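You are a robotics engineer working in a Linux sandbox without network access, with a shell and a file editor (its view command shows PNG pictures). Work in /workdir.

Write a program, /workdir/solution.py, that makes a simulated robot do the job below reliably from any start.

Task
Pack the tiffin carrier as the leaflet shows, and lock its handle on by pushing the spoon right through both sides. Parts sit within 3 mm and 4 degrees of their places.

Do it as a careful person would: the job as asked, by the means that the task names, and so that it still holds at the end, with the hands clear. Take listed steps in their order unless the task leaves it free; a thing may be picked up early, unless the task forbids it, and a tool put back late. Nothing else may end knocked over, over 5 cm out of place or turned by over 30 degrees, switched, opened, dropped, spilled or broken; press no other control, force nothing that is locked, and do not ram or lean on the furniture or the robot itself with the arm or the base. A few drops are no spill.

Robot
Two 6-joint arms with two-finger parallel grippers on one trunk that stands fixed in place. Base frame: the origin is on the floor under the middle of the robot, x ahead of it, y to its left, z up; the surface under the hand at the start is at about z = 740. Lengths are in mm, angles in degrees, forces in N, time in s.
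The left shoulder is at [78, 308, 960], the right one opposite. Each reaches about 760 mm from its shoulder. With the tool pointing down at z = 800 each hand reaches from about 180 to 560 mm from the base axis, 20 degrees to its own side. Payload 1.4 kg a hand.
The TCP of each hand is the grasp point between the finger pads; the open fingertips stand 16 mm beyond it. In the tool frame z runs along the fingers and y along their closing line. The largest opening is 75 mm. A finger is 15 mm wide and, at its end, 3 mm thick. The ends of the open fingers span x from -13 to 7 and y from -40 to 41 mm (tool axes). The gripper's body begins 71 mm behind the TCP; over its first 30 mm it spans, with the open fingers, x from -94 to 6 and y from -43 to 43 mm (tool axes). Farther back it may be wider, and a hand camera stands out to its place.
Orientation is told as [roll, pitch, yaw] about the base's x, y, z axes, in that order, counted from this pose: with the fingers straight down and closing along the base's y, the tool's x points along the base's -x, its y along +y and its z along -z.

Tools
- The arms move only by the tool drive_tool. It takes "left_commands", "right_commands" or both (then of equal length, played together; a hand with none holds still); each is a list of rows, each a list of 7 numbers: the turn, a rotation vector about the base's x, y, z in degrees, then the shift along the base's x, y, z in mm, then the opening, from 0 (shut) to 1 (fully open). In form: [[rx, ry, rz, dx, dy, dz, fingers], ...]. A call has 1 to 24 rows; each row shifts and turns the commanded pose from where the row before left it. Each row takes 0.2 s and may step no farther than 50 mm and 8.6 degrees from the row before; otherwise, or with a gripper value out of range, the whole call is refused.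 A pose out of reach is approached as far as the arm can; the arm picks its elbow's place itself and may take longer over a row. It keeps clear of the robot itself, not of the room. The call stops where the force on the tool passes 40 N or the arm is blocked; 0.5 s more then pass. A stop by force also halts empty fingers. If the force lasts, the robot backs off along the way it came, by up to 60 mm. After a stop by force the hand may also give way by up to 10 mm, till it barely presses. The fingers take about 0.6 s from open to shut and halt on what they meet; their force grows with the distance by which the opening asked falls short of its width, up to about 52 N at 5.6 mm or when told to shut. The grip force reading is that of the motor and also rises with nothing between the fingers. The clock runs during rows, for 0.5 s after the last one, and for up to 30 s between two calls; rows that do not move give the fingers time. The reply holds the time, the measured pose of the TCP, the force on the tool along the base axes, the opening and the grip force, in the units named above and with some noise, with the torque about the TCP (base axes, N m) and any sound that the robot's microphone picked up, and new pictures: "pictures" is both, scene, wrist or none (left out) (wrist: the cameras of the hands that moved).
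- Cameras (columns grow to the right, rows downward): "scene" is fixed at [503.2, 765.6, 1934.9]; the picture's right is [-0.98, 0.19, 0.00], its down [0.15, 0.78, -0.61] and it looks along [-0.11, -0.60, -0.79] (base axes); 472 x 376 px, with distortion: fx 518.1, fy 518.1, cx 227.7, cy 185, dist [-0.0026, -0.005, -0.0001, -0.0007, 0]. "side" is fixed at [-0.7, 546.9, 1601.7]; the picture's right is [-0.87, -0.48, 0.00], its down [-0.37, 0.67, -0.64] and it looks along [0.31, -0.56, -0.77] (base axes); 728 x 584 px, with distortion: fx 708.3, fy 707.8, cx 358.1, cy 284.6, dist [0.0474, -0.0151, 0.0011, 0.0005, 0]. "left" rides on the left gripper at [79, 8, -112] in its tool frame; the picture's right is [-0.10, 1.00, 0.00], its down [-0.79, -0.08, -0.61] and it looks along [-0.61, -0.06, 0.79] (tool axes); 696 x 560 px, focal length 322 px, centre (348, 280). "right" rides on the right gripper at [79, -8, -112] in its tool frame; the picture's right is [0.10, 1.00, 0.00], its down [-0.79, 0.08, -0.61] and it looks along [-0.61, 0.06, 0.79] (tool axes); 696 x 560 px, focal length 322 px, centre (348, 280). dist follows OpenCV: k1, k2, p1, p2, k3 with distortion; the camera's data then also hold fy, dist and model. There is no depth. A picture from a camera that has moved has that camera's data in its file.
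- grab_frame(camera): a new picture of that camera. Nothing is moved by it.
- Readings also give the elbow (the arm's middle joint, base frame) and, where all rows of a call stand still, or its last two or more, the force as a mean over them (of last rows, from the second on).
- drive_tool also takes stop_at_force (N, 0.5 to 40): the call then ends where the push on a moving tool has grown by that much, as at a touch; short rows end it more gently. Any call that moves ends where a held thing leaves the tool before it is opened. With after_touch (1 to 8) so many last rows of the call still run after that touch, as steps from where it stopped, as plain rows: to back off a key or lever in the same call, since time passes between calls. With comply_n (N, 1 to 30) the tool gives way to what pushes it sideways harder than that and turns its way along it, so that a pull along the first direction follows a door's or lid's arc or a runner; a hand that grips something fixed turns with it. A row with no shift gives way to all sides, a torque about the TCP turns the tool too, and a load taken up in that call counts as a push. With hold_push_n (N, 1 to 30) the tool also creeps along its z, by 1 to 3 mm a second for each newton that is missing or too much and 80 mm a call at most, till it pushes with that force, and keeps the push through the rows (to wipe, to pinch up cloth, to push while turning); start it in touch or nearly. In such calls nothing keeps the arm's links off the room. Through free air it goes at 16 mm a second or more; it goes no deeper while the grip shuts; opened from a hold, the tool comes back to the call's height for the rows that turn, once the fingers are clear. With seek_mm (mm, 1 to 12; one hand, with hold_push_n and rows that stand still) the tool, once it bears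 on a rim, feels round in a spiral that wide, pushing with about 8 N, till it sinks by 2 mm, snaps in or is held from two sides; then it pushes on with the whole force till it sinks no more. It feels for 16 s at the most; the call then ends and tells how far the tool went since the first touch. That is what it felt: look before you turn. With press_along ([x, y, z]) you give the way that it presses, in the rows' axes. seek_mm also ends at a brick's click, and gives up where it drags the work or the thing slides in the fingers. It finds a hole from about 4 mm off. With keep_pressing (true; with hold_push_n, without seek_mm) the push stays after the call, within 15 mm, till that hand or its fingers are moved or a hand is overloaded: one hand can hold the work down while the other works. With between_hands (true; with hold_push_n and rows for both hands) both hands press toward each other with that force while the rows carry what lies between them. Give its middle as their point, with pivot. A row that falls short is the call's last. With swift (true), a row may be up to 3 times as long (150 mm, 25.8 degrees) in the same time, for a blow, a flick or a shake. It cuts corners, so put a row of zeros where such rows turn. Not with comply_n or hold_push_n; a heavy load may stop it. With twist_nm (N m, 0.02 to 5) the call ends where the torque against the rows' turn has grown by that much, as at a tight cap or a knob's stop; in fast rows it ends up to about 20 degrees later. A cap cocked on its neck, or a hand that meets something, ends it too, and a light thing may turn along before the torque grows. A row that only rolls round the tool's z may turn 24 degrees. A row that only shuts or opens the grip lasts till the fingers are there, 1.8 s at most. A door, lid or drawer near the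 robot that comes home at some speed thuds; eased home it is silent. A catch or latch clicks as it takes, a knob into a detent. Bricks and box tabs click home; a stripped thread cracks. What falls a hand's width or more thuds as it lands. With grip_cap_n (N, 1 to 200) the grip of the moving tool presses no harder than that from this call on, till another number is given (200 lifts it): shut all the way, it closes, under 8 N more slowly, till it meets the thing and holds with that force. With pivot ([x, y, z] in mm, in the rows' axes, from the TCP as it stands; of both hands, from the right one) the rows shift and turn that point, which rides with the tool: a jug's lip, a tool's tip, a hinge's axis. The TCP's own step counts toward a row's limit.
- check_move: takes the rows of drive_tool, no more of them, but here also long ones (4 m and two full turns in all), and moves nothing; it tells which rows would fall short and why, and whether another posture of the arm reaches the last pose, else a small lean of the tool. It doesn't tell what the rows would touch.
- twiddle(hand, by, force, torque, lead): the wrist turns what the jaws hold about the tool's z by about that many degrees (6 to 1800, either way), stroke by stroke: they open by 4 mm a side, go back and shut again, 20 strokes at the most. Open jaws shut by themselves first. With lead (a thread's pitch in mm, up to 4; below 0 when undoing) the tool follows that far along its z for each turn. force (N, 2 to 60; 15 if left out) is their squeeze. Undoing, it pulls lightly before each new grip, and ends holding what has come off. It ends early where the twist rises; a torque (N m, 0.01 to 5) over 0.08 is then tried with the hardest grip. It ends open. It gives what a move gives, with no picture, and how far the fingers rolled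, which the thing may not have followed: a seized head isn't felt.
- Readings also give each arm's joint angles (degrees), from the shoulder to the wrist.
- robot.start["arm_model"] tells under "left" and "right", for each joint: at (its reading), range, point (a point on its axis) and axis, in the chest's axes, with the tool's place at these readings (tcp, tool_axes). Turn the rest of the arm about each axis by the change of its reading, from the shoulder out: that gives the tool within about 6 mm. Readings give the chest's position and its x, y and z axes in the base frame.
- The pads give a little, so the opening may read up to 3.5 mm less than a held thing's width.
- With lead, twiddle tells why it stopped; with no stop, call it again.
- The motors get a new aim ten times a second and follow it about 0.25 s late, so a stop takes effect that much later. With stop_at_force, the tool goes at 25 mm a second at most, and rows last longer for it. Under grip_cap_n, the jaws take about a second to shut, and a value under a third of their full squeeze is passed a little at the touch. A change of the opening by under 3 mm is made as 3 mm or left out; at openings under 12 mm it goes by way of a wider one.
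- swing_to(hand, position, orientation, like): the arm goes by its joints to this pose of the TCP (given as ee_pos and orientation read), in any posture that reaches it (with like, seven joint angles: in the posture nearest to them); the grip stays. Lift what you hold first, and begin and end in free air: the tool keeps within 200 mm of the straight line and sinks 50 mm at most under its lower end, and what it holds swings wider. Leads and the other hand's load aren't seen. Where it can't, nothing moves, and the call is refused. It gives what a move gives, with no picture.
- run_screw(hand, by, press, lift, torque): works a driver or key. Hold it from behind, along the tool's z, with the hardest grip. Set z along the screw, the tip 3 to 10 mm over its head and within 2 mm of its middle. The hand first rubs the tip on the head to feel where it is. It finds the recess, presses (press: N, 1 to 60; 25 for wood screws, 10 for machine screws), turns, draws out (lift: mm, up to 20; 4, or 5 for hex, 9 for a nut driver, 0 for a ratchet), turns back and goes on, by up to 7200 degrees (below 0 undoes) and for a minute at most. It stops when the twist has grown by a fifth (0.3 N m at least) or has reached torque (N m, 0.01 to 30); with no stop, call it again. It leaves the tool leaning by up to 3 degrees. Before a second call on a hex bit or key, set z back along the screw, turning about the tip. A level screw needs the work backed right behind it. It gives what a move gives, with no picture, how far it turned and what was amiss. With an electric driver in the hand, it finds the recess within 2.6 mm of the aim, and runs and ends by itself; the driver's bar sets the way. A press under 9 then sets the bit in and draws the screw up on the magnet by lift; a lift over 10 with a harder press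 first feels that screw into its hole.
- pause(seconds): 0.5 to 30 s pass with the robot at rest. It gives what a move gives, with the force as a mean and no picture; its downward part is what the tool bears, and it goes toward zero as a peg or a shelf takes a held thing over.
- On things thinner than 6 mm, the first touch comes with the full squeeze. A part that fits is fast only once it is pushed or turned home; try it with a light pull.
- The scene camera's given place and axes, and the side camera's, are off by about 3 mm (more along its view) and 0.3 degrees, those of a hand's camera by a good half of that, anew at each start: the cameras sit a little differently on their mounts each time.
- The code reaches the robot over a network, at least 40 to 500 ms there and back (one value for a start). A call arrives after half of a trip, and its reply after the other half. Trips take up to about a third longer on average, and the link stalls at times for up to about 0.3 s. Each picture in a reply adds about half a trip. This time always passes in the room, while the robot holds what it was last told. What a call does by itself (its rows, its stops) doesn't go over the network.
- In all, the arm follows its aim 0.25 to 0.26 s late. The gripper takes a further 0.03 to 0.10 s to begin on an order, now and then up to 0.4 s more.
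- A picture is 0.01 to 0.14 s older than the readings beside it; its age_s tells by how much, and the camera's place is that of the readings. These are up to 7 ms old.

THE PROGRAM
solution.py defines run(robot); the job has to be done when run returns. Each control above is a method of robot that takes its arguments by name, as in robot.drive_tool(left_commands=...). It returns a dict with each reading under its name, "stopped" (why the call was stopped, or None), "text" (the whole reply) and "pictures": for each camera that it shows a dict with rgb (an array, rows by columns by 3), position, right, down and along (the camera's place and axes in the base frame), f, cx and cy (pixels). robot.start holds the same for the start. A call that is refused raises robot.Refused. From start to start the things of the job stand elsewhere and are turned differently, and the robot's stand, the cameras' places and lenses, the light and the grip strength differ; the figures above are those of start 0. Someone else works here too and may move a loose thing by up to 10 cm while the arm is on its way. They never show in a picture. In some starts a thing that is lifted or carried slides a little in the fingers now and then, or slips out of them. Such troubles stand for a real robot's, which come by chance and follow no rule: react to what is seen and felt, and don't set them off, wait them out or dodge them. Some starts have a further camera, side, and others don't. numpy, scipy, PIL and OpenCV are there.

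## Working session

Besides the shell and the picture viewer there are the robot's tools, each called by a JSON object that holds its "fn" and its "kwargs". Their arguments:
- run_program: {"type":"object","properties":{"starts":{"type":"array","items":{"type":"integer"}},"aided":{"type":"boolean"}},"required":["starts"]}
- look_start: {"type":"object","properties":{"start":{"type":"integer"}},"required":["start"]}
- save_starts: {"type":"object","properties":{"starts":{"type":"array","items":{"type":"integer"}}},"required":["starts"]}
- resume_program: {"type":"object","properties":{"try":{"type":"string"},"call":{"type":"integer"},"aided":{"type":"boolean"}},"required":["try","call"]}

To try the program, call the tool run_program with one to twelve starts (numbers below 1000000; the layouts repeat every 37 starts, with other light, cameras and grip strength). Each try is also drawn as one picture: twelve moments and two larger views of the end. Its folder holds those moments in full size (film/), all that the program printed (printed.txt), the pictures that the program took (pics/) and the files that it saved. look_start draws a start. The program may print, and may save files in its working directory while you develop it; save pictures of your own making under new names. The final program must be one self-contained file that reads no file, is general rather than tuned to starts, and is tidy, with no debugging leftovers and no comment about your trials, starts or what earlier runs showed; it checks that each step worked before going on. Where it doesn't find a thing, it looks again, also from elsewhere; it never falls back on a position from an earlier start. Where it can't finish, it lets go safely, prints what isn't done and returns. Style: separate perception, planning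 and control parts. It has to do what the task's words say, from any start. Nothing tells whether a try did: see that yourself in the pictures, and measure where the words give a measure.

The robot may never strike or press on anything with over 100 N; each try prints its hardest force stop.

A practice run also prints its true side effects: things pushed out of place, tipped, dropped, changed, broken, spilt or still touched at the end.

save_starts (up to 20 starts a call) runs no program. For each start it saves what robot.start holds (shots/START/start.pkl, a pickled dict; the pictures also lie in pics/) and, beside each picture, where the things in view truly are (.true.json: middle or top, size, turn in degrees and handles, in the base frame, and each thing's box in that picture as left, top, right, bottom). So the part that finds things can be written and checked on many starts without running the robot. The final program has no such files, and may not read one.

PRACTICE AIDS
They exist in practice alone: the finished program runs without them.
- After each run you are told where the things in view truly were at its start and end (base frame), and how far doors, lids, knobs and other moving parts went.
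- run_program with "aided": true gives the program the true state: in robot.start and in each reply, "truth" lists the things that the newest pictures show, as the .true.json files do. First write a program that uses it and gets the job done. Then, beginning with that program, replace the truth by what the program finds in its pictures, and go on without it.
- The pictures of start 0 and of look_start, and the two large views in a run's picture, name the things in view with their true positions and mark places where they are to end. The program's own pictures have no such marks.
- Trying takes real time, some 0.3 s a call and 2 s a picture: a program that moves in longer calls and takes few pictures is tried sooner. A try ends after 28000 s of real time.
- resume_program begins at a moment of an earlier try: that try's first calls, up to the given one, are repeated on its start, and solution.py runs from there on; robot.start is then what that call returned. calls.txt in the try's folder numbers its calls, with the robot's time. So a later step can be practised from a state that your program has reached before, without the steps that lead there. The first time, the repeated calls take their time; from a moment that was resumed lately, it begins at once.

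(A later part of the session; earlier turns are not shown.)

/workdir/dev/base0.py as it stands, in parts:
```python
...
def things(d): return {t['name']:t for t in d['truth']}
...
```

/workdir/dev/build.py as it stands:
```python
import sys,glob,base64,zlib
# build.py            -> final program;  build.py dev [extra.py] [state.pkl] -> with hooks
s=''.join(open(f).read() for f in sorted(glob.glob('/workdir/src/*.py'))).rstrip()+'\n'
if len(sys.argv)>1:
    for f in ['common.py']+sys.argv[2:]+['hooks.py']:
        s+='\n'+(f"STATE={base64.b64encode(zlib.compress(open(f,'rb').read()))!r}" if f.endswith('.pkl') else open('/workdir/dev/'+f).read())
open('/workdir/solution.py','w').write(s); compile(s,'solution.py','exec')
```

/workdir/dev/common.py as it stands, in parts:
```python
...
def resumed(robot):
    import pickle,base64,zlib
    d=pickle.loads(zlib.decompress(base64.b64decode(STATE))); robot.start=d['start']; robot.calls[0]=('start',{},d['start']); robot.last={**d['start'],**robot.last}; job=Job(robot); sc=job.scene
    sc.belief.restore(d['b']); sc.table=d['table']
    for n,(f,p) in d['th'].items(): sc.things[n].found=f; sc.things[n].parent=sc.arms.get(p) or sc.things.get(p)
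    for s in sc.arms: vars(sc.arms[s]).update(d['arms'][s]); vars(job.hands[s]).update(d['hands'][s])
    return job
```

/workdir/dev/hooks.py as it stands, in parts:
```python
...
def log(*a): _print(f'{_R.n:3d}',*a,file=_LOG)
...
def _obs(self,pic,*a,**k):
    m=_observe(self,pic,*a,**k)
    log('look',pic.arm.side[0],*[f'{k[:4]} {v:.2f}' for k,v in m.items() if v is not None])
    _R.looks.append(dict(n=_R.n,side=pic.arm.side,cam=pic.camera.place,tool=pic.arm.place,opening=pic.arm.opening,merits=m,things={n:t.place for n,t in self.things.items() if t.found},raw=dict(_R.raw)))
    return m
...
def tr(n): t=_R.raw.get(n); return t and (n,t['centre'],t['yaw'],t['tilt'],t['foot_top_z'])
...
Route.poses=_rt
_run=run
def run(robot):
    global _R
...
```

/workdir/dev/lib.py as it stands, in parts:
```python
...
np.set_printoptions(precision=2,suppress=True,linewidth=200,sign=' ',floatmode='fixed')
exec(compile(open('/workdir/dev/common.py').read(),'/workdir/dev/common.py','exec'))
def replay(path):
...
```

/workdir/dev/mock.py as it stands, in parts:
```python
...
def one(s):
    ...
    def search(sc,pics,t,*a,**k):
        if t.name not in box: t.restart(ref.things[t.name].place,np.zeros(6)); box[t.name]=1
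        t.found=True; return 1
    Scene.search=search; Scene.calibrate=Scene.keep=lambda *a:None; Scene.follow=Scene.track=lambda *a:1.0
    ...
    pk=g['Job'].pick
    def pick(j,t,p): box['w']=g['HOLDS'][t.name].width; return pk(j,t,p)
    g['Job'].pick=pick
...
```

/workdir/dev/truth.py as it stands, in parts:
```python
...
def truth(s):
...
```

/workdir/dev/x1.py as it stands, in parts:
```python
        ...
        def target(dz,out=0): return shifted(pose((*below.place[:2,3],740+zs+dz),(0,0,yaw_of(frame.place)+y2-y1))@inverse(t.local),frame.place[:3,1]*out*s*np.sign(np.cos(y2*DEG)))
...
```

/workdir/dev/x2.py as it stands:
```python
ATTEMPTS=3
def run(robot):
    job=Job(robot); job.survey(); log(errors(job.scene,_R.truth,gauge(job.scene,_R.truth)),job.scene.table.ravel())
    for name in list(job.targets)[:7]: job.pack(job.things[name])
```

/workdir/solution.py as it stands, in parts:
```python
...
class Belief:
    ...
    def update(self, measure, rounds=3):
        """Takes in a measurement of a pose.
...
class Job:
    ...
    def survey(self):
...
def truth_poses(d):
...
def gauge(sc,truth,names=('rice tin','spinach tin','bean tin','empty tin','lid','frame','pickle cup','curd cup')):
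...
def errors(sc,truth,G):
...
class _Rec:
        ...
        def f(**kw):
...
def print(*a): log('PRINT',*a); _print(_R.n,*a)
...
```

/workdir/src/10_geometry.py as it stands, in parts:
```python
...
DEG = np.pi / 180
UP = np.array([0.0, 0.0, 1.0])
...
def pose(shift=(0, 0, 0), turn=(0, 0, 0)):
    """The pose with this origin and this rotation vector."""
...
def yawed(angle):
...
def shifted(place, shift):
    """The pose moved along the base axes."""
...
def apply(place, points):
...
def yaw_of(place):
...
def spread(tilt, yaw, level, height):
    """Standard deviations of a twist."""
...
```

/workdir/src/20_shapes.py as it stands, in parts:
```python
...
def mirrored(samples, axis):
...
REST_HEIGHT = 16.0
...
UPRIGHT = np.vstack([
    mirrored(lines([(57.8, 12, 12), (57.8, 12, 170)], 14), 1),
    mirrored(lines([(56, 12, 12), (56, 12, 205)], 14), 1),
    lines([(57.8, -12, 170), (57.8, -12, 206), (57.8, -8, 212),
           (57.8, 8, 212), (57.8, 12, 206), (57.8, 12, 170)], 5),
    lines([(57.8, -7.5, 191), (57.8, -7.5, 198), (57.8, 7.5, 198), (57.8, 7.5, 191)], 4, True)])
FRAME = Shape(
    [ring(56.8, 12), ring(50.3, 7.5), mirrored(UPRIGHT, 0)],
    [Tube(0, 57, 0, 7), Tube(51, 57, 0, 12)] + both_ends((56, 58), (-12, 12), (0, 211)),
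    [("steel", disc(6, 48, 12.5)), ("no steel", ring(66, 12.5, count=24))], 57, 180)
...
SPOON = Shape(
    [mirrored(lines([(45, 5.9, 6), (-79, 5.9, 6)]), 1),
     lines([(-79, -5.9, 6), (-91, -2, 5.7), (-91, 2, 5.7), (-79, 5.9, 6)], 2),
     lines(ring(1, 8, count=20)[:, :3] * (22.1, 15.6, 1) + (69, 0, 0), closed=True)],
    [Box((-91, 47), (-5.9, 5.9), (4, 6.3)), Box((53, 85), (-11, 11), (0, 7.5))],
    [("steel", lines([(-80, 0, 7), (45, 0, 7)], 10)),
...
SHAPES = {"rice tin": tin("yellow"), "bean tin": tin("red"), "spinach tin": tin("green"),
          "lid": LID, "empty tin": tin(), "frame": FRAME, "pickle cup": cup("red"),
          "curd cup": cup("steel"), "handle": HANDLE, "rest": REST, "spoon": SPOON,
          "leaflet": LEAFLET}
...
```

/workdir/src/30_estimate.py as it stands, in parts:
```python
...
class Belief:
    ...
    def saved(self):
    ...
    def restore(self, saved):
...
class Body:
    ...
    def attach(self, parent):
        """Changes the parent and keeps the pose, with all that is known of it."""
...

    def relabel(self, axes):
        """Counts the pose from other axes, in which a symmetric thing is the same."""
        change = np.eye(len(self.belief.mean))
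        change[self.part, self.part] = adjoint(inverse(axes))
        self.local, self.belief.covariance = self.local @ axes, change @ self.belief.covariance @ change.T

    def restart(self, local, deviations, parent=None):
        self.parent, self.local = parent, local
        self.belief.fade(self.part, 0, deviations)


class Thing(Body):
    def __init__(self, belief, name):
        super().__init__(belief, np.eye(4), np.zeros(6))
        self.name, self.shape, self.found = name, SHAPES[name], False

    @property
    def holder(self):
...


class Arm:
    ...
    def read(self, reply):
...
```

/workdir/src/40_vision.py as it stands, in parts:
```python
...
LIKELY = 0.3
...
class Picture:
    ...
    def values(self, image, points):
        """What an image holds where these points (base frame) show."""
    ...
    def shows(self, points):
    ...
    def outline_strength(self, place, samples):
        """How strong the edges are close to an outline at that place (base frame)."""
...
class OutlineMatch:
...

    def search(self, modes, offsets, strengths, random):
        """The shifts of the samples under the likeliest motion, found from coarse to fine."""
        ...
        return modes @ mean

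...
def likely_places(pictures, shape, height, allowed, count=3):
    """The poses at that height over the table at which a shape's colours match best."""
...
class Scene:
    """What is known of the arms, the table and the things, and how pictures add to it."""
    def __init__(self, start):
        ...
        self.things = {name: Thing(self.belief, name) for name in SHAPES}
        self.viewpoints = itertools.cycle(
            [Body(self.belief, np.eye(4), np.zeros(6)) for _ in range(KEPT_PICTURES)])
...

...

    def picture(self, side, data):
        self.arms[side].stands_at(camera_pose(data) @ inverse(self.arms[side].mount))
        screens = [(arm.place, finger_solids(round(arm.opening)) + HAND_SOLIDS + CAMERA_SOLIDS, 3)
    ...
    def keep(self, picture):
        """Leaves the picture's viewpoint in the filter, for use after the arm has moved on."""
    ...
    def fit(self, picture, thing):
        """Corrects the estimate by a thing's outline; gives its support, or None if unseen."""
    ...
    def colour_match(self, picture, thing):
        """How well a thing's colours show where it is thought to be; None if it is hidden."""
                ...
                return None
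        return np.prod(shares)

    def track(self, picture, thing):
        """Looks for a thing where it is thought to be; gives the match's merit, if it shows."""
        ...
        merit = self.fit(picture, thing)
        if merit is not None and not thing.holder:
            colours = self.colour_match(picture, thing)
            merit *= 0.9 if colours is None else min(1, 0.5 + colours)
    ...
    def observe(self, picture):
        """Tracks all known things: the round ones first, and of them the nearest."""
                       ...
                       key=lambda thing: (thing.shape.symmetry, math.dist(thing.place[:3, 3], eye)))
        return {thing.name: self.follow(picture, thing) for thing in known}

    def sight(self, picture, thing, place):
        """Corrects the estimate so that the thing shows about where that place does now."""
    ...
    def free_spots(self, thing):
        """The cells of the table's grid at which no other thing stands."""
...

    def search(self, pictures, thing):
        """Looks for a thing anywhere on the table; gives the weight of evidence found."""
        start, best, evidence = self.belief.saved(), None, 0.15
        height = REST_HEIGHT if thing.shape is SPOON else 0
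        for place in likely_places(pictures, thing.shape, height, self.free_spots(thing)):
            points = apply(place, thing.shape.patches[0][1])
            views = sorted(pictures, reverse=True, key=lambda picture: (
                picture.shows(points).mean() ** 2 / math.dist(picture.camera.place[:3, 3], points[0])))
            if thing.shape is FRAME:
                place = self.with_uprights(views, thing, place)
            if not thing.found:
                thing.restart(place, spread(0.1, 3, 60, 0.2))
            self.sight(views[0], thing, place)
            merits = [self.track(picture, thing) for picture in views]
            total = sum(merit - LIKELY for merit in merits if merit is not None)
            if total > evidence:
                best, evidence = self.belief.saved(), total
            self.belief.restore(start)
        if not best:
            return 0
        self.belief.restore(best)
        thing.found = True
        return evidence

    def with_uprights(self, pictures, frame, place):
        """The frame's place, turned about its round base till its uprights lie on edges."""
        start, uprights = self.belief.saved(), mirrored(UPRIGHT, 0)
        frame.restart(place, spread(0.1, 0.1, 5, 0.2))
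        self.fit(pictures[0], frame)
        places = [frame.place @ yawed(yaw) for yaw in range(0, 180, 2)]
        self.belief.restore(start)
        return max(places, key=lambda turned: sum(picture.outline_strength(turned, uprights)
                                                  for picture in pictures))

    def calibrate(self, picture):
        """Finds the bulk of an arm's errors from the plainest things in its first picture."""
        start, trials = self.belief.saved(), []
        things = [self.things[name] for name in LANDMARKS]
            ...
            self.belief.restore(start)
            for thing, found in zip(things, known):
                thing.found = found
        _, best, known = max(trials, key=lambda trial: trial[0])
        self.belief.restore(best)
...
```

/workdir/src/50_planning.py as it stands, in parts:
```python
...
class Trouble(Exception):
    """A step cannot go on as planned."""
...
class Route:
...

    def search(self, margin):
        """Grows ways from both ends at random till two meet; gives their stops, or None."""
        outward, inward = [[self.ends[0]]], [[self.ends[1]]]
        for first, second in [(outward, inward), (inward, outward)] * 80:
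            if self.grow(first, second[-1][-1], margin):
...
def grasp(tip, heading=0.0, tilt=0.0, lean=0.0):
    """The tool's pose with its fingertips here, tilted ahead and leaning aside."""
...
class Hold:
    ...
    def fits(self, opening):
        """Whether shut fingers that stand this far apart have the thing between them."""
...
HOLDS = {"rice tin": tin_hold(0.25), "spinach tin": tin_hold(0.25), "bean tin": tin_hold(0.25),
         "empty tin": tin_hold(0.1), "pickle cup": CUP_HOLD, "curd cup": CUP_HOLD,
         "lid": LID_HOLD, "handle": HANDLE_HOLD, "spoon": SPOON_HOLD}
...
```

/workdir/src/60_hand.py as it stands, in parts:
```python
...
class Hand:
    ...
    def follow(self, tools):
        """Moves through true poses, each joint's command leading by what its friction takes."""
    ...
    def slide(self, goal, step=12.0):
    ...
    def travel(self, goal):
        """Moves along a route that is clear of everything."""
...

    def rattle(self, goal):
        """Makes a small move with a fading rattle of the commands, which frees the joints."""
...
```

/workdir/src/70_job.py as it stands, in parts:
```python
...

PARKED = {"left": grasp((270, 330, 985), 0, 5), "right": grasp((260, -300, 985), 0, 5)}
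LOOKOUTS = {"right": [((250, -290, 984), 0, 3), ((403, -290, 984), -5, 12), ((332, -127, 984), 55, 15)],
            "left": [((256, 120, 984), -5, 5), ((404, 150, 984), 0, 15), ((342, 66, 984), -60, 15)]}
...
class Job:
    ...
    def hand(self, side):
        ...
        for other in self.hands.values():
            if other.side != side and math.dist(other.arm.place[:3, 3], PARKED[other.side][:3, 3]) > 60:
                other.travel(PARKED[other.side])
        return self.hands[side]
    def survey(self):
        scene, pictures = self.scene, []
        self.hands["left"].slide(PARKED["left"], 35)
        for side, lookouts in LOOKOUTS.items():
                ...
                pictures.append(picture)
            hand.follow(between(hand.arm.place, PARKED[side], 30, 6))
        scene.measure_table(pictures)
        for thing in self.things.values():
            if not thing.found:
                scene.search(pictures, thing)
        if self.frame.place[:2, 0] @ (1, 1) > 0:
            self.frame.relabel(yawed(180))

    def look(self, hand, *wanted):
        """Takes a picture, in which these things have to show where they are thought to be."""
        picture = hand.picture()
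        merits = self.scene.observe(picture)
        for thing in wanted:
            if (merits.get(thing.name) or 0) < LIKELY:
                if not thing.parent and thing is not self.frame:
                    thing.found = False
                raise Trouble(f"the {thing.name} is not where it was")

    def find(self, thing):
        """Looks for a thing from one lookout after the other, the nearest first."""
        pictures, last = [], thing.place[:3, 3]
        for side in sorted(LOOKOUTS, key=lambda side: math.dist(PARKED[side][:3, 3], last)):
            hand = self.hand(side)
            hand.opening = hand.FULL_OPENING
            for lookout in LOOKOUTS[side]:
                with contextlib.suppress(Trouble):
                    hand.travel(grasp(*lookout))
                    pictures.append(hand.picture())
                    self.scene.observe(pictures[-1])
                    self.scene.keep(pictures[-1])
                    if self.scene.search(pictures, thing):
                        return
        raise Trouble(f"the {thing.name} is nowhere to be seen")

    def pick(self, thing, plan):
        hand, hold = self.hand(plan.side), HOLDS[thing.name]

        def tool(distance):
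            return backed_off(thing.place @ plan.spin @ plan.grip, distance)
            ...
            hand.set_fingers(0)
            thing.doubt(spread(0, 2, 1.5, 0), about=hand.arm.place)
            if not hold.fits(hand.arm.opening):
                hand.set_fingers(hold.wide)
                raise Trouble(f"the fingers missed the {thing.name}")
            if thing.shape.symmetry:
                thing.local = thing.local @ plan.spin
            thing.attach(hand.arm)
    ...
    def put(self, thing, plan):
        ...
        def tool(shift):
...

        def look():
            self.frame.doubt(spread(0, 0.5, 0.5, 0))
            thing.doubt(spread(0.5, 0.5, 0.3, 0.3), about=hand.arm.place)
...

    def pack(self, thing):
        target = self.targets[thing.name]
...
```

```bash
cd /workdir && python3 - <<'E'
p='src/50_planning.py'; s=open(p).read()
s=s.replace("(inward, outward)] * 80","(inward, outward)] * 150"); open(p,'w').write(s)
p='src/30_estimate.py'; s=open(p).read()
s=s.replace('''class Thing(Body):
    def''','''class Thing(Body):
    """A thing of the job. It is missing while it does not show where it was last found."""

    def''').replace("self.name, self.shape, self.found = name, SHAPES[name], False","self.name, self.shape, self.found, self.missing = name, SHAPES[name], False, True")
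open(p,'w').write(s)
p='src/40_vision.py'; s=open(p).read()
s=s.replace("""        return {thing.name: self.follow(picture, thing) for thing in known}
""","""        merits = {thing.name: self.follow(picture, thing) for thing in known}
        for thing in known:
            if thing.parent:
                continue
            top = self.top_of(thing)
            merit = max(merits[part.name] or 0 for part in (thing, top))
            if merit >= LIKELY:
                thing.missing = False
            elif merit and (self.colour_match(picture, top) or 1) < 0.2:
                thing.missing = True
        return merits
""")
s=s.replace("        return np.prod(shares)\n","        return np.prod(shares) + 0.01\n")
s=s.replace('''    def picture(self, side, data):
''','''    def top_of(self, thing):
        """The highest large part that has been packed into a thing, or else the thing itself."""
        parts = [part for part in self.things.values()
                 if part.parent is thing and part.shape.radius > 25]
        return max(parts, key=lambda part: part.local[2, 3], default=thing)

    def picture(self, side, data):
''')
a=s.index("    def search(self"); b=s.index("    def calibrate(")
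s=s[:a]+'''    def search(self, pictures, thing):
        """Looks for a thing anywhere on the table; gives the weight of evidence found."""
        start, best, evidence = self.belief.saved(), None, 0.15
        top, last = self.top_of(thing), thing.place
        rise = top.place[2, 3] - last[2, 3]
        places = [place for height in ((REST_HEIGHT, 0) if thing.shape is SPOON else (rise,))
                  for place in likely_places(pictures, top.shape, height, self.free_spots(thing))]
        for place in places:
            points = apply(place, top.shape.patches[0][1])
            views = sorted(pictures, reverse=True, key=lambda picture: (
                picture.shows(points).mean() ** 2 / math.dist(picture.camera.place[:3, 3], points[0])))
            if thing.missing:
                thing.restart(shifted(place, -rise * UP), spread(0.1, 3, 60, 0.2))
            self.sight(views[0], top, place)
            if thing.shape is FRAME:
                self.fit(views[0], top)
                self.turn_uprights(views, thing, yaw_of(last))
            merits = [self.track(picture, part) for picture in views for part in {top: 0, thing: 0}]
            total = sum(merit - LIKELY for merit in merits if merit is not None)
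            if total > evidence:
                best, evidence = self.belief.saved(), total
            self.belief.restore(start)
        if not best:
            return 0
        self.belief.restore(best)
        thing.found, thing.missing = True, False
        return evidence

    @staticmethod
    def turn_uprights(pictures, frame, last_yaw):
        """Turns the frame about its round base till its uprights lie on edges."""
        places = [pose(frame.place[:3, 3], UP * (last_yaw + turn)) for turn in range(-90, 90, 2)]
        frame.restart(max(places, key=lambda place: sum(
            picture.outline_strength(place, mirrored(UPRIGHT, 0)) for picture in pictures)),
            spread(0.1, 3, 3, 0.2))

'''+s[b:]
s=s.replace("""            for thing, found in zip(things, known):
                thing.found = found
""","""            for thing, found in zip(things, known):
                thing.found, thing.missing = found, not found
""").replace("""        for thing, found in zip(things, known):
            thing.found = found
""","""        for thing, found in zip(things, known):
            thing.found, thing.missing = found, not found
""")
s=s.replace("""        self.viewpoints = itertools""","""        # Of the frame's two like ends, the one towards the right shoulder counts as +x.
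        self.things["frame"].local = yawed(-135)
        self.viewpoints = itertools""")
open(p,'w').write(s)
p='src/30_estimate.py'; s=open(p).read()
a=s.index("    def relabel("); b=s.index("    def restart("); s=s[:a]+s[b:]; open(p,'w').write(s)

p='src/60_hand.py'; s=open(p).read()
s=s.replace('''    def rattle(self''','''    def visit(self, tip, heading, tilt):
        """Travels to a place above the table; a thing in the hand stays level."""
        goal = grasp(tip, heading, tilt)
        if self.arm.load:
            across = self.arm.place[:3, 1]
            goal[:3, :3] = (yawed(heading + np.arctan2(*across[:2]) / DEG) @ self.arm.place)[:3, :3]
        self.travel(goal)

    def rattle(self''')
open(p,'w').write(s)
p='src/70_job.py'; s=open(p).read()
s=s.replace('''PARKED = {"left": grasp((270, 330, 985), 0, 5), "right": grasp((260, -300, 985), 0, 5)}''','''PARKED = {"left": ((270, 330, 985), 0, 5), "right": ((260, -300, 985), 0, 5)}''')
s=s.replace("PARKED[other.side][:3, 3]","PARKED[other.side][0]").replace("other.travel(PARKED[other.side])","other.visit(*PARKED[other.side])")
s=s.replace('slide(PARKED["left"], 35)','slide(grasp(*PARKED["left"]), 35)').replace("hand.arm.place, PARKED[side], 30","hand.arm.place, grasp(*PARKED[side]), 30")
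s=s.replace("""        if self.frame.place[:2, 0] @ (1, 1) > 0:
            self.frame.relabel(yawed(180))
""","")
a=s.index("    def look(self"); b=s.index("    def pick(")
s=s[:a]+'''    def look(self, hand, *wanted):
        """Takes a picture, in which these things have to show where they are thought to be."""
        picture = hand.picture()
        merits = self.scene.observe(picture)
        for thing in wanted:
            parts = [thing] + [part for part in self.things.values() if part.parent is thing]
            if max(merits[part.name] or 0 for part in parts) < LIKELY:
                if not thing.parent:
                    thing.missing = True
                    self.scene.search([picture], thing)
                raise Trouble(f"the {thing.name} is not where it was")

    def find(self, thing):
        """Looks for a missing thing from one lookout after the other, the nearest first."""
        pictures, last = [], thing.place[:3, 3]
        for side in sorted(LOOKOUTS, key=lambda side: math.dist(PARKED[side][0], last)):
            for lookout in LOOKOUTS[side]:
                if not thing.missing:
                    return
                with contextlib.suppress(Trouble):
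                    hand = self.hand(side)
                    hand.opening = 0 if hand.arm.load else hand.FULL_OPENING
                    hand.visit(*lookout)
                    pictures.append(hand.picture())
                    self.scene.observe(pictures[-1])
                    self.scene.keep(pictures[-1])
                    if thing.missing:
                        self.scene.search(pictures, thing)

'''+s[b:]
s=s.replace("""        def look():
            self.frame""","""        def look(*others):
            self.frame""").replace("""about=hand.arm.place)
            self.look(hand, thing)

        hand.travel(tool(plan.way[0]))
        look()
""","""about=hand.arm.place)
            self.look(hand, thing, *others)

        hand.travel(tool(plan.way[0]))
        look(*[self.frame] * bool(target.frame))
""")
s=s.replace("""                if not thing.found:
                    self.find(thing)
""","""                self.take_stock(thing)
""")
s=s.replace('''    def pack(self''','''    def take_stock(self, thing):
        """Notes if the thing has left the fingers, and finds whatever has gone missing."""
        if thing.holder:
            hand = self.hands[thing.holder]
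            if not HOLDS[thing.name].fits(hand.arm.opening):
                thing.attach(None)
                thing.missing, hand.arm.load = True, 0
        for name in ["frame", *self.targets]:
            if self.things[name].missing:
                self.find(self.things[name])
        for needed in (self.frame, thing):
            if needed.missing:
                raise Trouble(f"the {needed.name} is nowhere to be seen")

    def pack(self''')
open(p,'w').write(s)
p='dev/mock.py'; s=open(p).read(); s=s.replace("t.found=True; return 1","t.found=True; t.missing=False; return 1"); open(p,'w').write(s)
p='dev/hooks.py'; s=open(p).read()
s=s.replace("f'{k[:4]} {v:.2f}' for k,v in m.items() if v is not None","f'{k[:4]}{\"?\"*self.things[k].missing} {v*100:.0f}' for k,v in m.items() if v is not None")
s=s.replace("_run=run\n","""_search=Scene.search
def _se(self,pics,t,*a,**k):
    e=_search(self,pics,t,*a,**k)
    if _R.n>14: log('search',t.name,len(pics),f'{e:.2f}',t.place[:3,3].round(),round(yaw_of(t.place)),tr(t.name) if _R.n>15 else '')
    return e
Scene.search=_se
_run=run
"""); open(p,'w').write(s)
p='dev/common.py'; s=open(p).read(); s=s.replace("sc.things[n].found=f;","sc.things[n].found=f; sc.things[n].missing=not f;"); open(p,'w').write(s)
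E
python3 dev/build.py dev x2.py; python3 dev/mock.py 21 4
```

```text
multiprocessing.pool.RemoteTraceback: 
"""
Traceback (most recent call last):
  File "/workdir/dev/mock.py", line 9, in one
    g={'__name__':'sol'}; exec(compile(open('/workdir/solution.py').read(),'/workdir/solution.py','exec'),g); G=type('G',(),g); np=g['np']
                          ~~~~^^^^^^^^^^^^^^^^^^^^^^^^^^^^^^^^^^^^^^^^^^^^^^^^^^^^^^^^^^^^^^^^^^^^^^^^^^^^^^
  File "/workdir/solution.py", line 1464, in <module>
    _observe=Scene.observe
             ^^^^^
NameError: name 'Scene' is not defined
"""

The above exception was the direct cause of the following exception:

Traceback (most recent call last):
  File "/workdir/dev/mock.py", line 47, in <module>
    for r in Pool(2,maxtasksperchild=1).imap(one,[int(a) for a in sys.argv[1:]] or range(37)): print(r,flush=True)
             ~~~~~~~~~~~~~~~~~~~~~~~~~~~~~~~^^^^^^^^^^^^^^^^^^^^^^^^^^^^^^^^^^^^^^^^^^^^^^^^^
NameError: name 'Scene' is not defined
```

```bash
cd /workdir && python3 - <<'E'
old=open('runs/013_start4/solution.py').read()
a=old.index("    def search(self, modes"); b=old.index("    def search(self, pictures")
m=old[a:b]
m=m.replace("""        if merit is not None:
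            colours""","""        if merit is not None and not thing.holder:
            colours""")
m=m.replace("""        return {thing.name: self.follow(picture, thing) for thing in known}
""","""        merits = {thing.name: self.follow(picture, thing) for thing in known}
        for thing in known:
            if thing.parent:
                continue
            top = self.top_of(thing)
            merit = max(merits[part.name] or 0 for part in (thing, top))
            if merit >= LIKELY:
                thing.missing = False
            elif merit and (self.colour_match(picture, top) or 1) < 0.2:
                thing.missing = True
        return merits
""")
m=m.replace("        return np.prod(shares)\n","        return np.prod(shares) + 0.01\n")
m=m.replace('''    def picture(self, side, data):
''','''    def top_of(self, thing):
        """The highest large part that has been packed into a thing, or else the thing itself."""
        parts = [part for part in self.things.values()
                 if part.parent is thing and part.shape.radius > 25]
        return max(parts, key=lambda part: part.local[2, 3], default=thing)

    def picture(self, side, data):
''')
m=m.replace("""        self.viewpoints = itertools""","""        # Of the frame's two like ends, the one towards the right shoulder counts as +x.
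        self.things["frame"].local = yawed(-135)
        self.viewpoints = itertools""")
p='src/40_vision.py'; s=open(p).read(); a=s.index("    def search(self, pictures"); open(p,'w').write(s[:a]+m+s[a:])
E
cat > dev/ed.py <<'E'
import glob
class F:
    "checked edits of a source file"
    def __init__(s,k): s.p=(glob.glob(f'/workdir/src/{k}*') or glob.glob(f'/workdir/dev/{k}.py'))[0]; s.s=open(s.p).read()
    def r(s,a,b,n=1):
        assert s.s.count(a)==n,(s.p,s.s.count(a),a[:80]); s.s=s.s.replace(a,b); open(s.p,'w').write(s.s); return s
    def cut(s,a,b,new):
        assert s.s.count(a)==1,(s.p,s.s.count(a),a); i=s.s.index(a); j=s.s.index(b,i+1) if b else len(s.s); s.s=s.s[:i]+new+s.s[j:]; open(s.p,'w').write(s.s); return s
E
rm -f dev/met.pkl; (git init -q . && printf 'runs\nshots\nv\npics\nstart0\n*.pkl\n__pycache__\n' > .gitignore && git add -A && git -c user.name=a -c user.email=a@b commit -qm wip) 2>&1 | tail -1
python3 dev/build.py dev x2.py; python3 dev/mock.py 21 4
cat > dev/rep.py <<'E'
"rep.py RUN:start [n]: replays the survey of a recorded run through the present sources"
from lib import *
def load(a):
    r=a.split(':'); run=glob.glob(f'/workdir/runs/{int(r[0]):03d}_start{r[1] if r[1:] else "*"}')[0]
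    calls,looks=pickle.load(open(run+'/rec.pkl','rb'))
    files=[f for f in sorted(glob.glob(run+'/pics/*.png'),key=lambda f:int(f.split('/')[-1].split('_')[0])) if '/000_' not in f]
    return calls,looks,dict(zip([i for i,c in enumerate(calls) if i and c[2].get('pictures')][::-1],files[::-1]))
class Replay:
    def __init__(s,a): s.calls,s.looks,s.files=load(a); s.start=s.calls[0][2]; s.n=0; s.truth=truth_poses(s.start)
    def drive_tool(s,**k):
        if s.calls[s.n+1][0]=='drive_tool' and list(k)[0] in s.calls[s.n+1][1]: s.n+=1
        return [c for c in s.calls[:s.n+1] if list(k)[0] in c[1]][-1][2]
    def grab_frame(s,camera):
        s.n=min(i for i in s.files if i>s.n); d=s.calls[s.n][2]; s.truth.update(truth_poses(d)); d['pictures'][camera]['rgb']=cv2.imread(s.files[s.n])[...,::-1].copy(); return d
def one(a):
    import time; t0=time.process_time(); r=Replay(a); job=Job(r); job.survey(); sc=job.scene
    if not r.truth:
        from truth import truth; r.truth=truth_poses({'truth':truth(int(a.split(':')[1])).values()})
    e=errors(sc,r.truth,gauge(sc,r.truth))
    return ' '.join([a,f'{time.process_time()-t0:.0f}s',str(sc.table.ravel().astype(int))]+[f'{k[:4]} {v}' for k,v in e.items() if k in r.truth and (v=='--' or float(v.split('/')[0])>2 or abs(float((v+'/0').split('/')[1]))>2)])
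if __name__=='__main__':
    from multiprocessing import Pool; cv2.setNumThreads(1)
    for o in Pool(2).imap(one,sys.argv[1:]): print(o,flush=True)
E
cd dev; python3 rep.py 13:21 13:4 13:30 11:4
```

```text
bash: line 130: git: command not found
21 cpu5 sim281 p63 ri:l34 sp:r26 be:l29 em:r22 pi:r55 cu:r35 li:r24 
4 cpu6 sim288 p63 ri:r39 sp:r25 be:l24 em:r21 pi:l31 cu:r49 li:r24 
13:21 8s [ 216 -471  783  276] rest --
13:4 8s [ 159 -429  759  321] fram 74.8/-1
13:30 8s [ 168 -525  675  228] rest --
11:4 8s [ 150 -423  732  327]
```

```bash
cd /workdir && rm -f .gitignore; cat >> dev/build.py <<'E'
import shutil,time; shutil.copytree('/workdir/src',f'/tmp/bak/{int(time.time())}',dirs_exist_ok=True)
E
python3 dev/build.py dev x2.py
```

```text
(no output)
```

{"fn": "run_program", "kwargs": {"starts": [21,4,30], "aided": true}}

```text
start 21: the program ran to its end; ended at 356 s after 190 calls; force stops 0; side effects: none; picture: runs/014_start21/film.png
truly, at the start (base frame, mm): tiffin frame middle [438.0, -68.0, 846.0], turned -85.0 degrees; rice tin middle [343.0, 180.0, 762.0], turned -118.0 degrees; spinach tin middle [299.0, -205.0, 762.0], turned 179.0 degrees; bean tin middle [520.0, 89.0, 762.0], turned 105.0 degrees; empty tin middle [443.0, -308.0, 762.0], turned 15.0 degrees; curd cup middle [317.0, -305.0, 753.0], turned -2.0 degrees; pickle cup middle [266.0, -379.0, 753.0], turned 92.0 degrees; tiffin lid middle [277.0, -15.0, 753.0], turned 50.0 degrees; tiffin handle middle [536.0, 217.0, 774.0], turned 19.0 degrees; locking spoon middle [556.0, -127.0, 760.0], turned -90.0 degrees; spoon rest middle [556.0, -114.0, 750.0], turned -90.0 degrees
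truly, at the end (base frame, mm): tiffin frame middle [436.0, -67.0, 846.0], turned -85.0 degrees; rice tin middle [435.0, -67.0, 770.0], turned 151.0 degrees; spinach tin middle [434.0, -67.0, 809.0], turned -145.0 degrees; bean tin middle [434.0, -67.0, 848.0], turned 104.0 degrees; empty tin middle [425.0, -68.0, 890.0], turned 103.0 degrees; curd cup middle [317.0, -305.0, 753.0], turned -2.0 degrees; pickle cup middle [266.0, -379.0, 753.0], turned 92.0 degrees; tiffin lid middle [277.0, -15.0, 753.0], turned 50.0 degrees; tiffin handle middle [536.0, 217.0, 774.0], turned 19.0 degrees; locking spoon middle [556.0, -127.0, 760.0], turned -90.0 degrees; spoon rest middle [556.0, -114.0, 750.0], turned -90.0 degrees; tiffin leaflet middle [716.0, -76.0, 873.0], turned -93.0 degrees
190 Trying again: the empty tin is not where it was.
<run_path>.Trouble: the empty tin would not go into its place

start 4: the program ran to its end; ended at 332 s after 151 calls; force stops 0; side effects: none; picture: runs/014_start4/film.png
truly, at the start (base frame, mm): tiffin frame middle [399.0, -22.0, 846.0], turned -89.0 degrees; rice tin middle [264.0, 231.0, 762.0], turned -70.0 degrees; spinach tin middle [260.0, -108.0, 762.0], turned -85.0 degrees; bean tin middle [505.0, 113.0, 762.0], turned -97.0 degrees; empty tin middle [425.0, -167.0, 762.0], turned -88.0 degrees; curd cup middle [219.0, -277.0, 753.0], turned -73.0 degrees; pickle cup middle [304.0, -203.0, 753.0], turned 91.0 degrees; tiffin lid middle [260.0, 84.0, 753.0], turned -78.0 degrees; tiffin handle middle [448.0, 239.0, 774.0], turned 30.0 degrees; locking spoon middle [544.0, -165.0, 760.0], turned -88.0 degrees; spoon rest middle [544.0, -153.0, 750.0], turned -88.0 degrees; tiffin leaflet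 middle [679.0, -41.0, 873.0], turned -91.0 degrees
truly, at the end (base frame, mm): tiffin frame middle [392.0, -11.0, 846.0], turned -85.0 degrees; rice tin middle [392.0, -12.0, 770.0], turned -140.0 degrees; spinach tin middle [391.0, -12.0, 809.0], turned 8.0 degrees; bean tin middle [533.0, 91.0, 762.0], turned -102.0 degrees; empty tin middle [425.0, -167.0, 762.0], turned -88.0 degrees; curd cup middle [219.0, -277.0, 753.0], turned -73.0 degrees; pickle cup middle [304.0, -203.0, 753.0], turned 91.0 degrees; tiffin lid middle [260.0, 84.0, 753.0], turned -78.0 degrees; tiffin handle middle [448.0, 239.0, 774.0], turned 30.0 degrees; locking spoon middle [544.0, -165.0, 760.0], turned -88.0 degrees; tiffin leaflet middle [679.0, -41.0, 873.0], turned -91.0 degrees; spoon rest middle [544.0, -153.0, 750.0], turned -88.0 degrees
122 Trying again: the left arm stopped short.
138 Trying again: the fingers missed the bean tin.
151 Trying again: the fingers missed the bean tin.
<run_path>.Trouble: the bean tin would not go into its place

start 30: the program ran to its end; ended at 475 s after 249 calls; force stops 0; side effects: none; picture: runs/014_start30/film.png
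truly, at the start (base frame, mm): tiffin frame middle [405.0, -101.0, 846.0], turned -88.0 degrees; rice tin middle [279.0, 155.0, 762.0], turned -157.0 degrees; spinach tin middle [240.0, -212.0, 762.0], turned 127.0 degrees; bean tin middle [442.0, 63.0, 762.0], turned -81.0 degrees; empty tin middle [341.0, -426.0, 762.0], turned 167.0 degrees; curd cup middle [397.0, -216.0, 753.0], turned -123.0 degrees; pickle cup middle [223.0, -395.0, 753.0], turned 72.0 degrees; tiffin lid middle [260.0, -18.0, 753.0], turned 103.0 degrees; tiffin handle middle [584.0, 149.0, 774.0], turned 102.0 degrees; locking spoon middle [517.0, -239.0, 760.0], turned -86.0 degrees; spoon rest middle [516.0, -227.0, 750.0], turned -86.0 degrees
truly, at the end (base frame, mm): tiffin frame middle [480.0, -72.0, 846.0], turned -95.0 degrees; rice tin middle [479.0, -73.0, 770.0], turned 153.0 degrees; spinach tin middle [479.0, -74.0, 809.0], turned -66.0 degrees; bean tin middle [478.0, -74.0, 848.0], turned -82.0 degrees; empty tin middle [478.0, -74.0, 887.0], turned -48.0 degrees; curd cup middle [397.0, -216.0, 753.0], turned -123.0 degrees; pickle cup middle [316.0, -123.0, 753.0], turned -121.0 degrees; tiffin lid middle [260.0, -18.0, 753.0], turned 103.0 degrees; tiffin handle middle [584.0, 149.0, 774.0], turned 102.0 degrees; locking spoon middle [517.0, -239.0, 760.0], turned -86.0 degrees; spoon rest middle [516.0, -227.0, 750.0], turned -86.0 degrees; tiffin leaflet middle [664.0, -157.0, 873.0], turned -92.0 degrees
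<run_path>.Trouble: the pickle cup would not go into its place
```

```bash
cd /workdir; cat > dev/lg <<'E'
#!/bin/bash
# lg RUN:start from to [grep]
r=$(printf %03d ${1%%:*}); awk -v a=${2:-0} -v b=${3:-9999} '$1+0>=a && $1+0<=b' /workdir/runs/${r}_start${1##*:}/log.txt | grep -E "${4:-.}" | sed -E 's/\.0\b//g; s/\[ +/[/g; s/ +/ /g; s/,//g' | cut -c1-${W:-170}
E
chmod +x dev/lg; dev/lg 14:21 0 999 "PLAN|DONE|PRINT|TEXT|SOUND|END"; dev/lg 14:21 100 135
```

```text
 15 PLAN rice tin left 34 direct yaw 25 tilt 40 way [0 -70 16] cpu 0.3
 25 PLAN rice tin left 21 direct yaw 350 tilt 40 way [0 -70 16] cpu 0.1
 42 DONE rice tin t 82.8
 45 PLAN spinach tin right 24 direct yaw 200 tilt 10 way [0 -70 16] cpu 0.2
 55 PLAN spinach tin right 20 direct yaw 120 tilt 10 way [0 -70 16] cpu 0.1
 73 DONE spinach tin t 139.5
 73 PLAN bean tin left 29 direct yaw 30 tilt 40 way [0 -70 16] cpu 0.3
 85 PLAN bean tin left 17 direct yaw 80 tilt 40 way [0 -70 16] cpu 0.1
104 DONE bean tin t 202.8
107 PLAN empty tin right 21 direct yaw 165 tilt 20 way [0 -70 16] cpu 0.2
117 PLAN empty tin right 17 direct yaw 185 tilt 18 way [0 -70 16] cpu 0.1
134 PLAN empty tin right 20 direct yaw 150 tilt 30 way [0 -70 16] cpu 0.2
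147 PLAN empty tin right 11 direct yaw 185 tilt 29 way [0 -70 16] cpu 0.1
162 PLAN empty tin right 20 direct yaw 150 tilt 30 way [0 -70 16] cpu 0.2
173 PLAN empty tin right 11 direct yaw 180 tilt 30 way [0 -70 16] cpu 0.1
190 PRINT Trying again: the empty tin is not where it was.
 _pack(selft); log('DONE't.name't'_R.last['time'])
190 END sim 355.1 real 377 cpu 26
100 ease l [388 -88 874] err [-1.3 0.2 -0.4] [0 0.3 -0.1] F [1.9 -2.8 -3]
102 fingers l 17 -> 16.8 0
103 slide l [379 -76 909] err [-1.3 0.3 -1.9] [0.2 0.1 -0] F [-0.4 -0.2 -1.5]
104 look l bean 74 curd 70 empt 50 pick? 29 fram 42 leaf 77
104 bean tin est [-1 -0.9 106.7] tilt 0.1 true [-2 0 108] tilt 0 z [826 870] fr [436 -66] -85
104 DONE bean tin t 202.8
105 travel l [269 330 1001] err [-1.5 -0.7 -1] [0.1 0.5 -0.3] F [-1.4 -0.6 0.4]
106 travel r [249 -290 1000] err [-2 2.8 0.3] [0.1 0.2 0.1] F [2.3 -1.2 0.8]
107 look r pick 94 curd 78 bean 87 empt 70 lid 67 spin 75 rice 63 fram 65 hand 44 spoo 69 leaf 76
107 PLAN empty tin right 21 direct yaw 165 tilt 20 way [0 -70 16] cpu 0.2
108 travel r [437 -249 837] err [-0.3 -1.3 1.1] [0.3 0.1 0.1] F [-2.4 -1.2 1.5]
109 look r empt 69 fram 64 spoo 83 leaf 92
109 empty tin est [10.2 -240 21.8] tilt 0.2 true [7 -242 22] tilt 0 z [740 784] fr [436 -66] -85
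110 slide r [444 -250 805] err [-0.4 -0.4 1.1] [-0 0 0] F [0.4 -1.1 0.9]
111 look r empt 65 fram 65 spoo 83 leaf 94
111 empty tin est [10.1 -239.9 21.8] tilt 0.2 true [7 -242 22] tilt 0 z [740 784] fr [436 -66] -85
112 slide r [447 -250 783] err [-1.1 0.7 1.1] [0.1 0.2 0.2] F [-0.7 0.3 2.3]
113 look r empt 61 spoo 83 leaf 96
113 empty tin est [10.1 -239.9 21.8] tilt 0.2 true [7 -242 22] tilt 0 z [740 784] fr [436 -66] -85
114 ease r [447 -250 783] err [0.2 -0.9 -0.2] [-0 0.1 0] F [-1.3 0.3 0.4]
115 fingers r 0 -> 3 58.2
116 slide r [443 -250 810] err [-0.3 -0.5 0.2] [0 0.1 -0.1] F [-0.4 -0.3 -3.2]
117 look r empt 65 fram 64 spoo 84 leaf 93
117 empty tin est [5.4 -242.7 46.2] tilt 1.7 true [-1 -240 49] tilt 0 z [767 811] fr [436 -66] -85
117 PLAN empty tin right 17 direct yaw 185 tilt 18 way [0 -70 16] cpu 0.1
118 travel r [308 -73 927] err [-1 -0.4 0.9] [-0.2 0.1 -0] F [-4.2 -1.4 -2.9]
119 look r empt 68 bean 90 lid 66 fram 51 hand 55
119 empty tin est [-71.9 -6.3 163.7] tilt 0.1 true [-76 -9 166] tilt 2 z [883 930] fr [436 -66] -85
120 ease r [309 -73 927] err [-0.8 1.3 0.6] [0.1 0.2 -0] F [1.3 0.9 -0.4]
121 slide r [349 -70 927] err [-0 -1.1 1.2] [0.2 0 0.1] F [-4.6 -2.5 -1.1]
122 look r empt 65 lid 72 fram 62
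122 empty tin est [-30.8 -1.1 164] tilt 0.3 true [-35 -5 167] tilt 1 z [884 930] fr [436 -66] -85
123 slide r [379 -68 927] err [-0.3 0.7 1.9] [0.1 -0.2 0.1] F [-4 -1.3 -2.9]
124 look r empt 69 bean 41 lid 75 fram 62 spoo 85 leaf 59
124 empty tin est [-0.1 2.1 164.7] tilt 0.4 true [-4 -3 168] tilt 2 z [885 932] fr [436 -66] -85
125 slide r [378 -67 921] err [1.7 0.7 2.4] [0.2 -0.2 0.3] F [-0.4 0.3 0.9]
126 look r empt 70 bean 43 lid 76 fram 62 hand 48 spoo 83 leaf 64
126 empty tin est [1.3 1.9 158.9] tilt 0.6 true [-3 -3 162] tilt 2 z [879 926] fr [436 -66] -85
130 ease r [378 -67 919] err [-0.1 0.8 -0.4] [0 -0.2 0.3] F [-1.1 -0.9 -1.4]
132 fingers r 17 -> 17.1 0
133 slide r [377 -74 957] err [-1.9 0.2 -0.5] [-0.2 0.6 -0.3] F [0 -0.1 -1.1]
134 look r empt 62 lid 71 fram 56 hand 53 spoo 85 leaf 67
134 empty tin est [-4.3 0.1 146.3] tilt 7.3 true [-5 -3 149] tilt 8 z [857 920] fr [436 -66] -85
134 PLAN empty tin right 20 direct yaw 150 tilt 30 way [0 -70 16] cpu 0.2
135 travel r [378 -61 964] err [-0.6 -1.4 0.3] [-0.2 0.1 -0] F [3.7 2.2 1.4]
```

```bash
cd /workdir/dev && sed -i 's/^r=sys.argv.*$/r=sys.argv[1].split(":"); run=glob.glob(f"\/workdir\/runs\/{int(r[0]):03d}_start{r[1] if r[1:] else chr(42)}")[0]/' view.py && python3 view.py 14:21 2 800 113 117 126 134
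```

```text
(no output)
```

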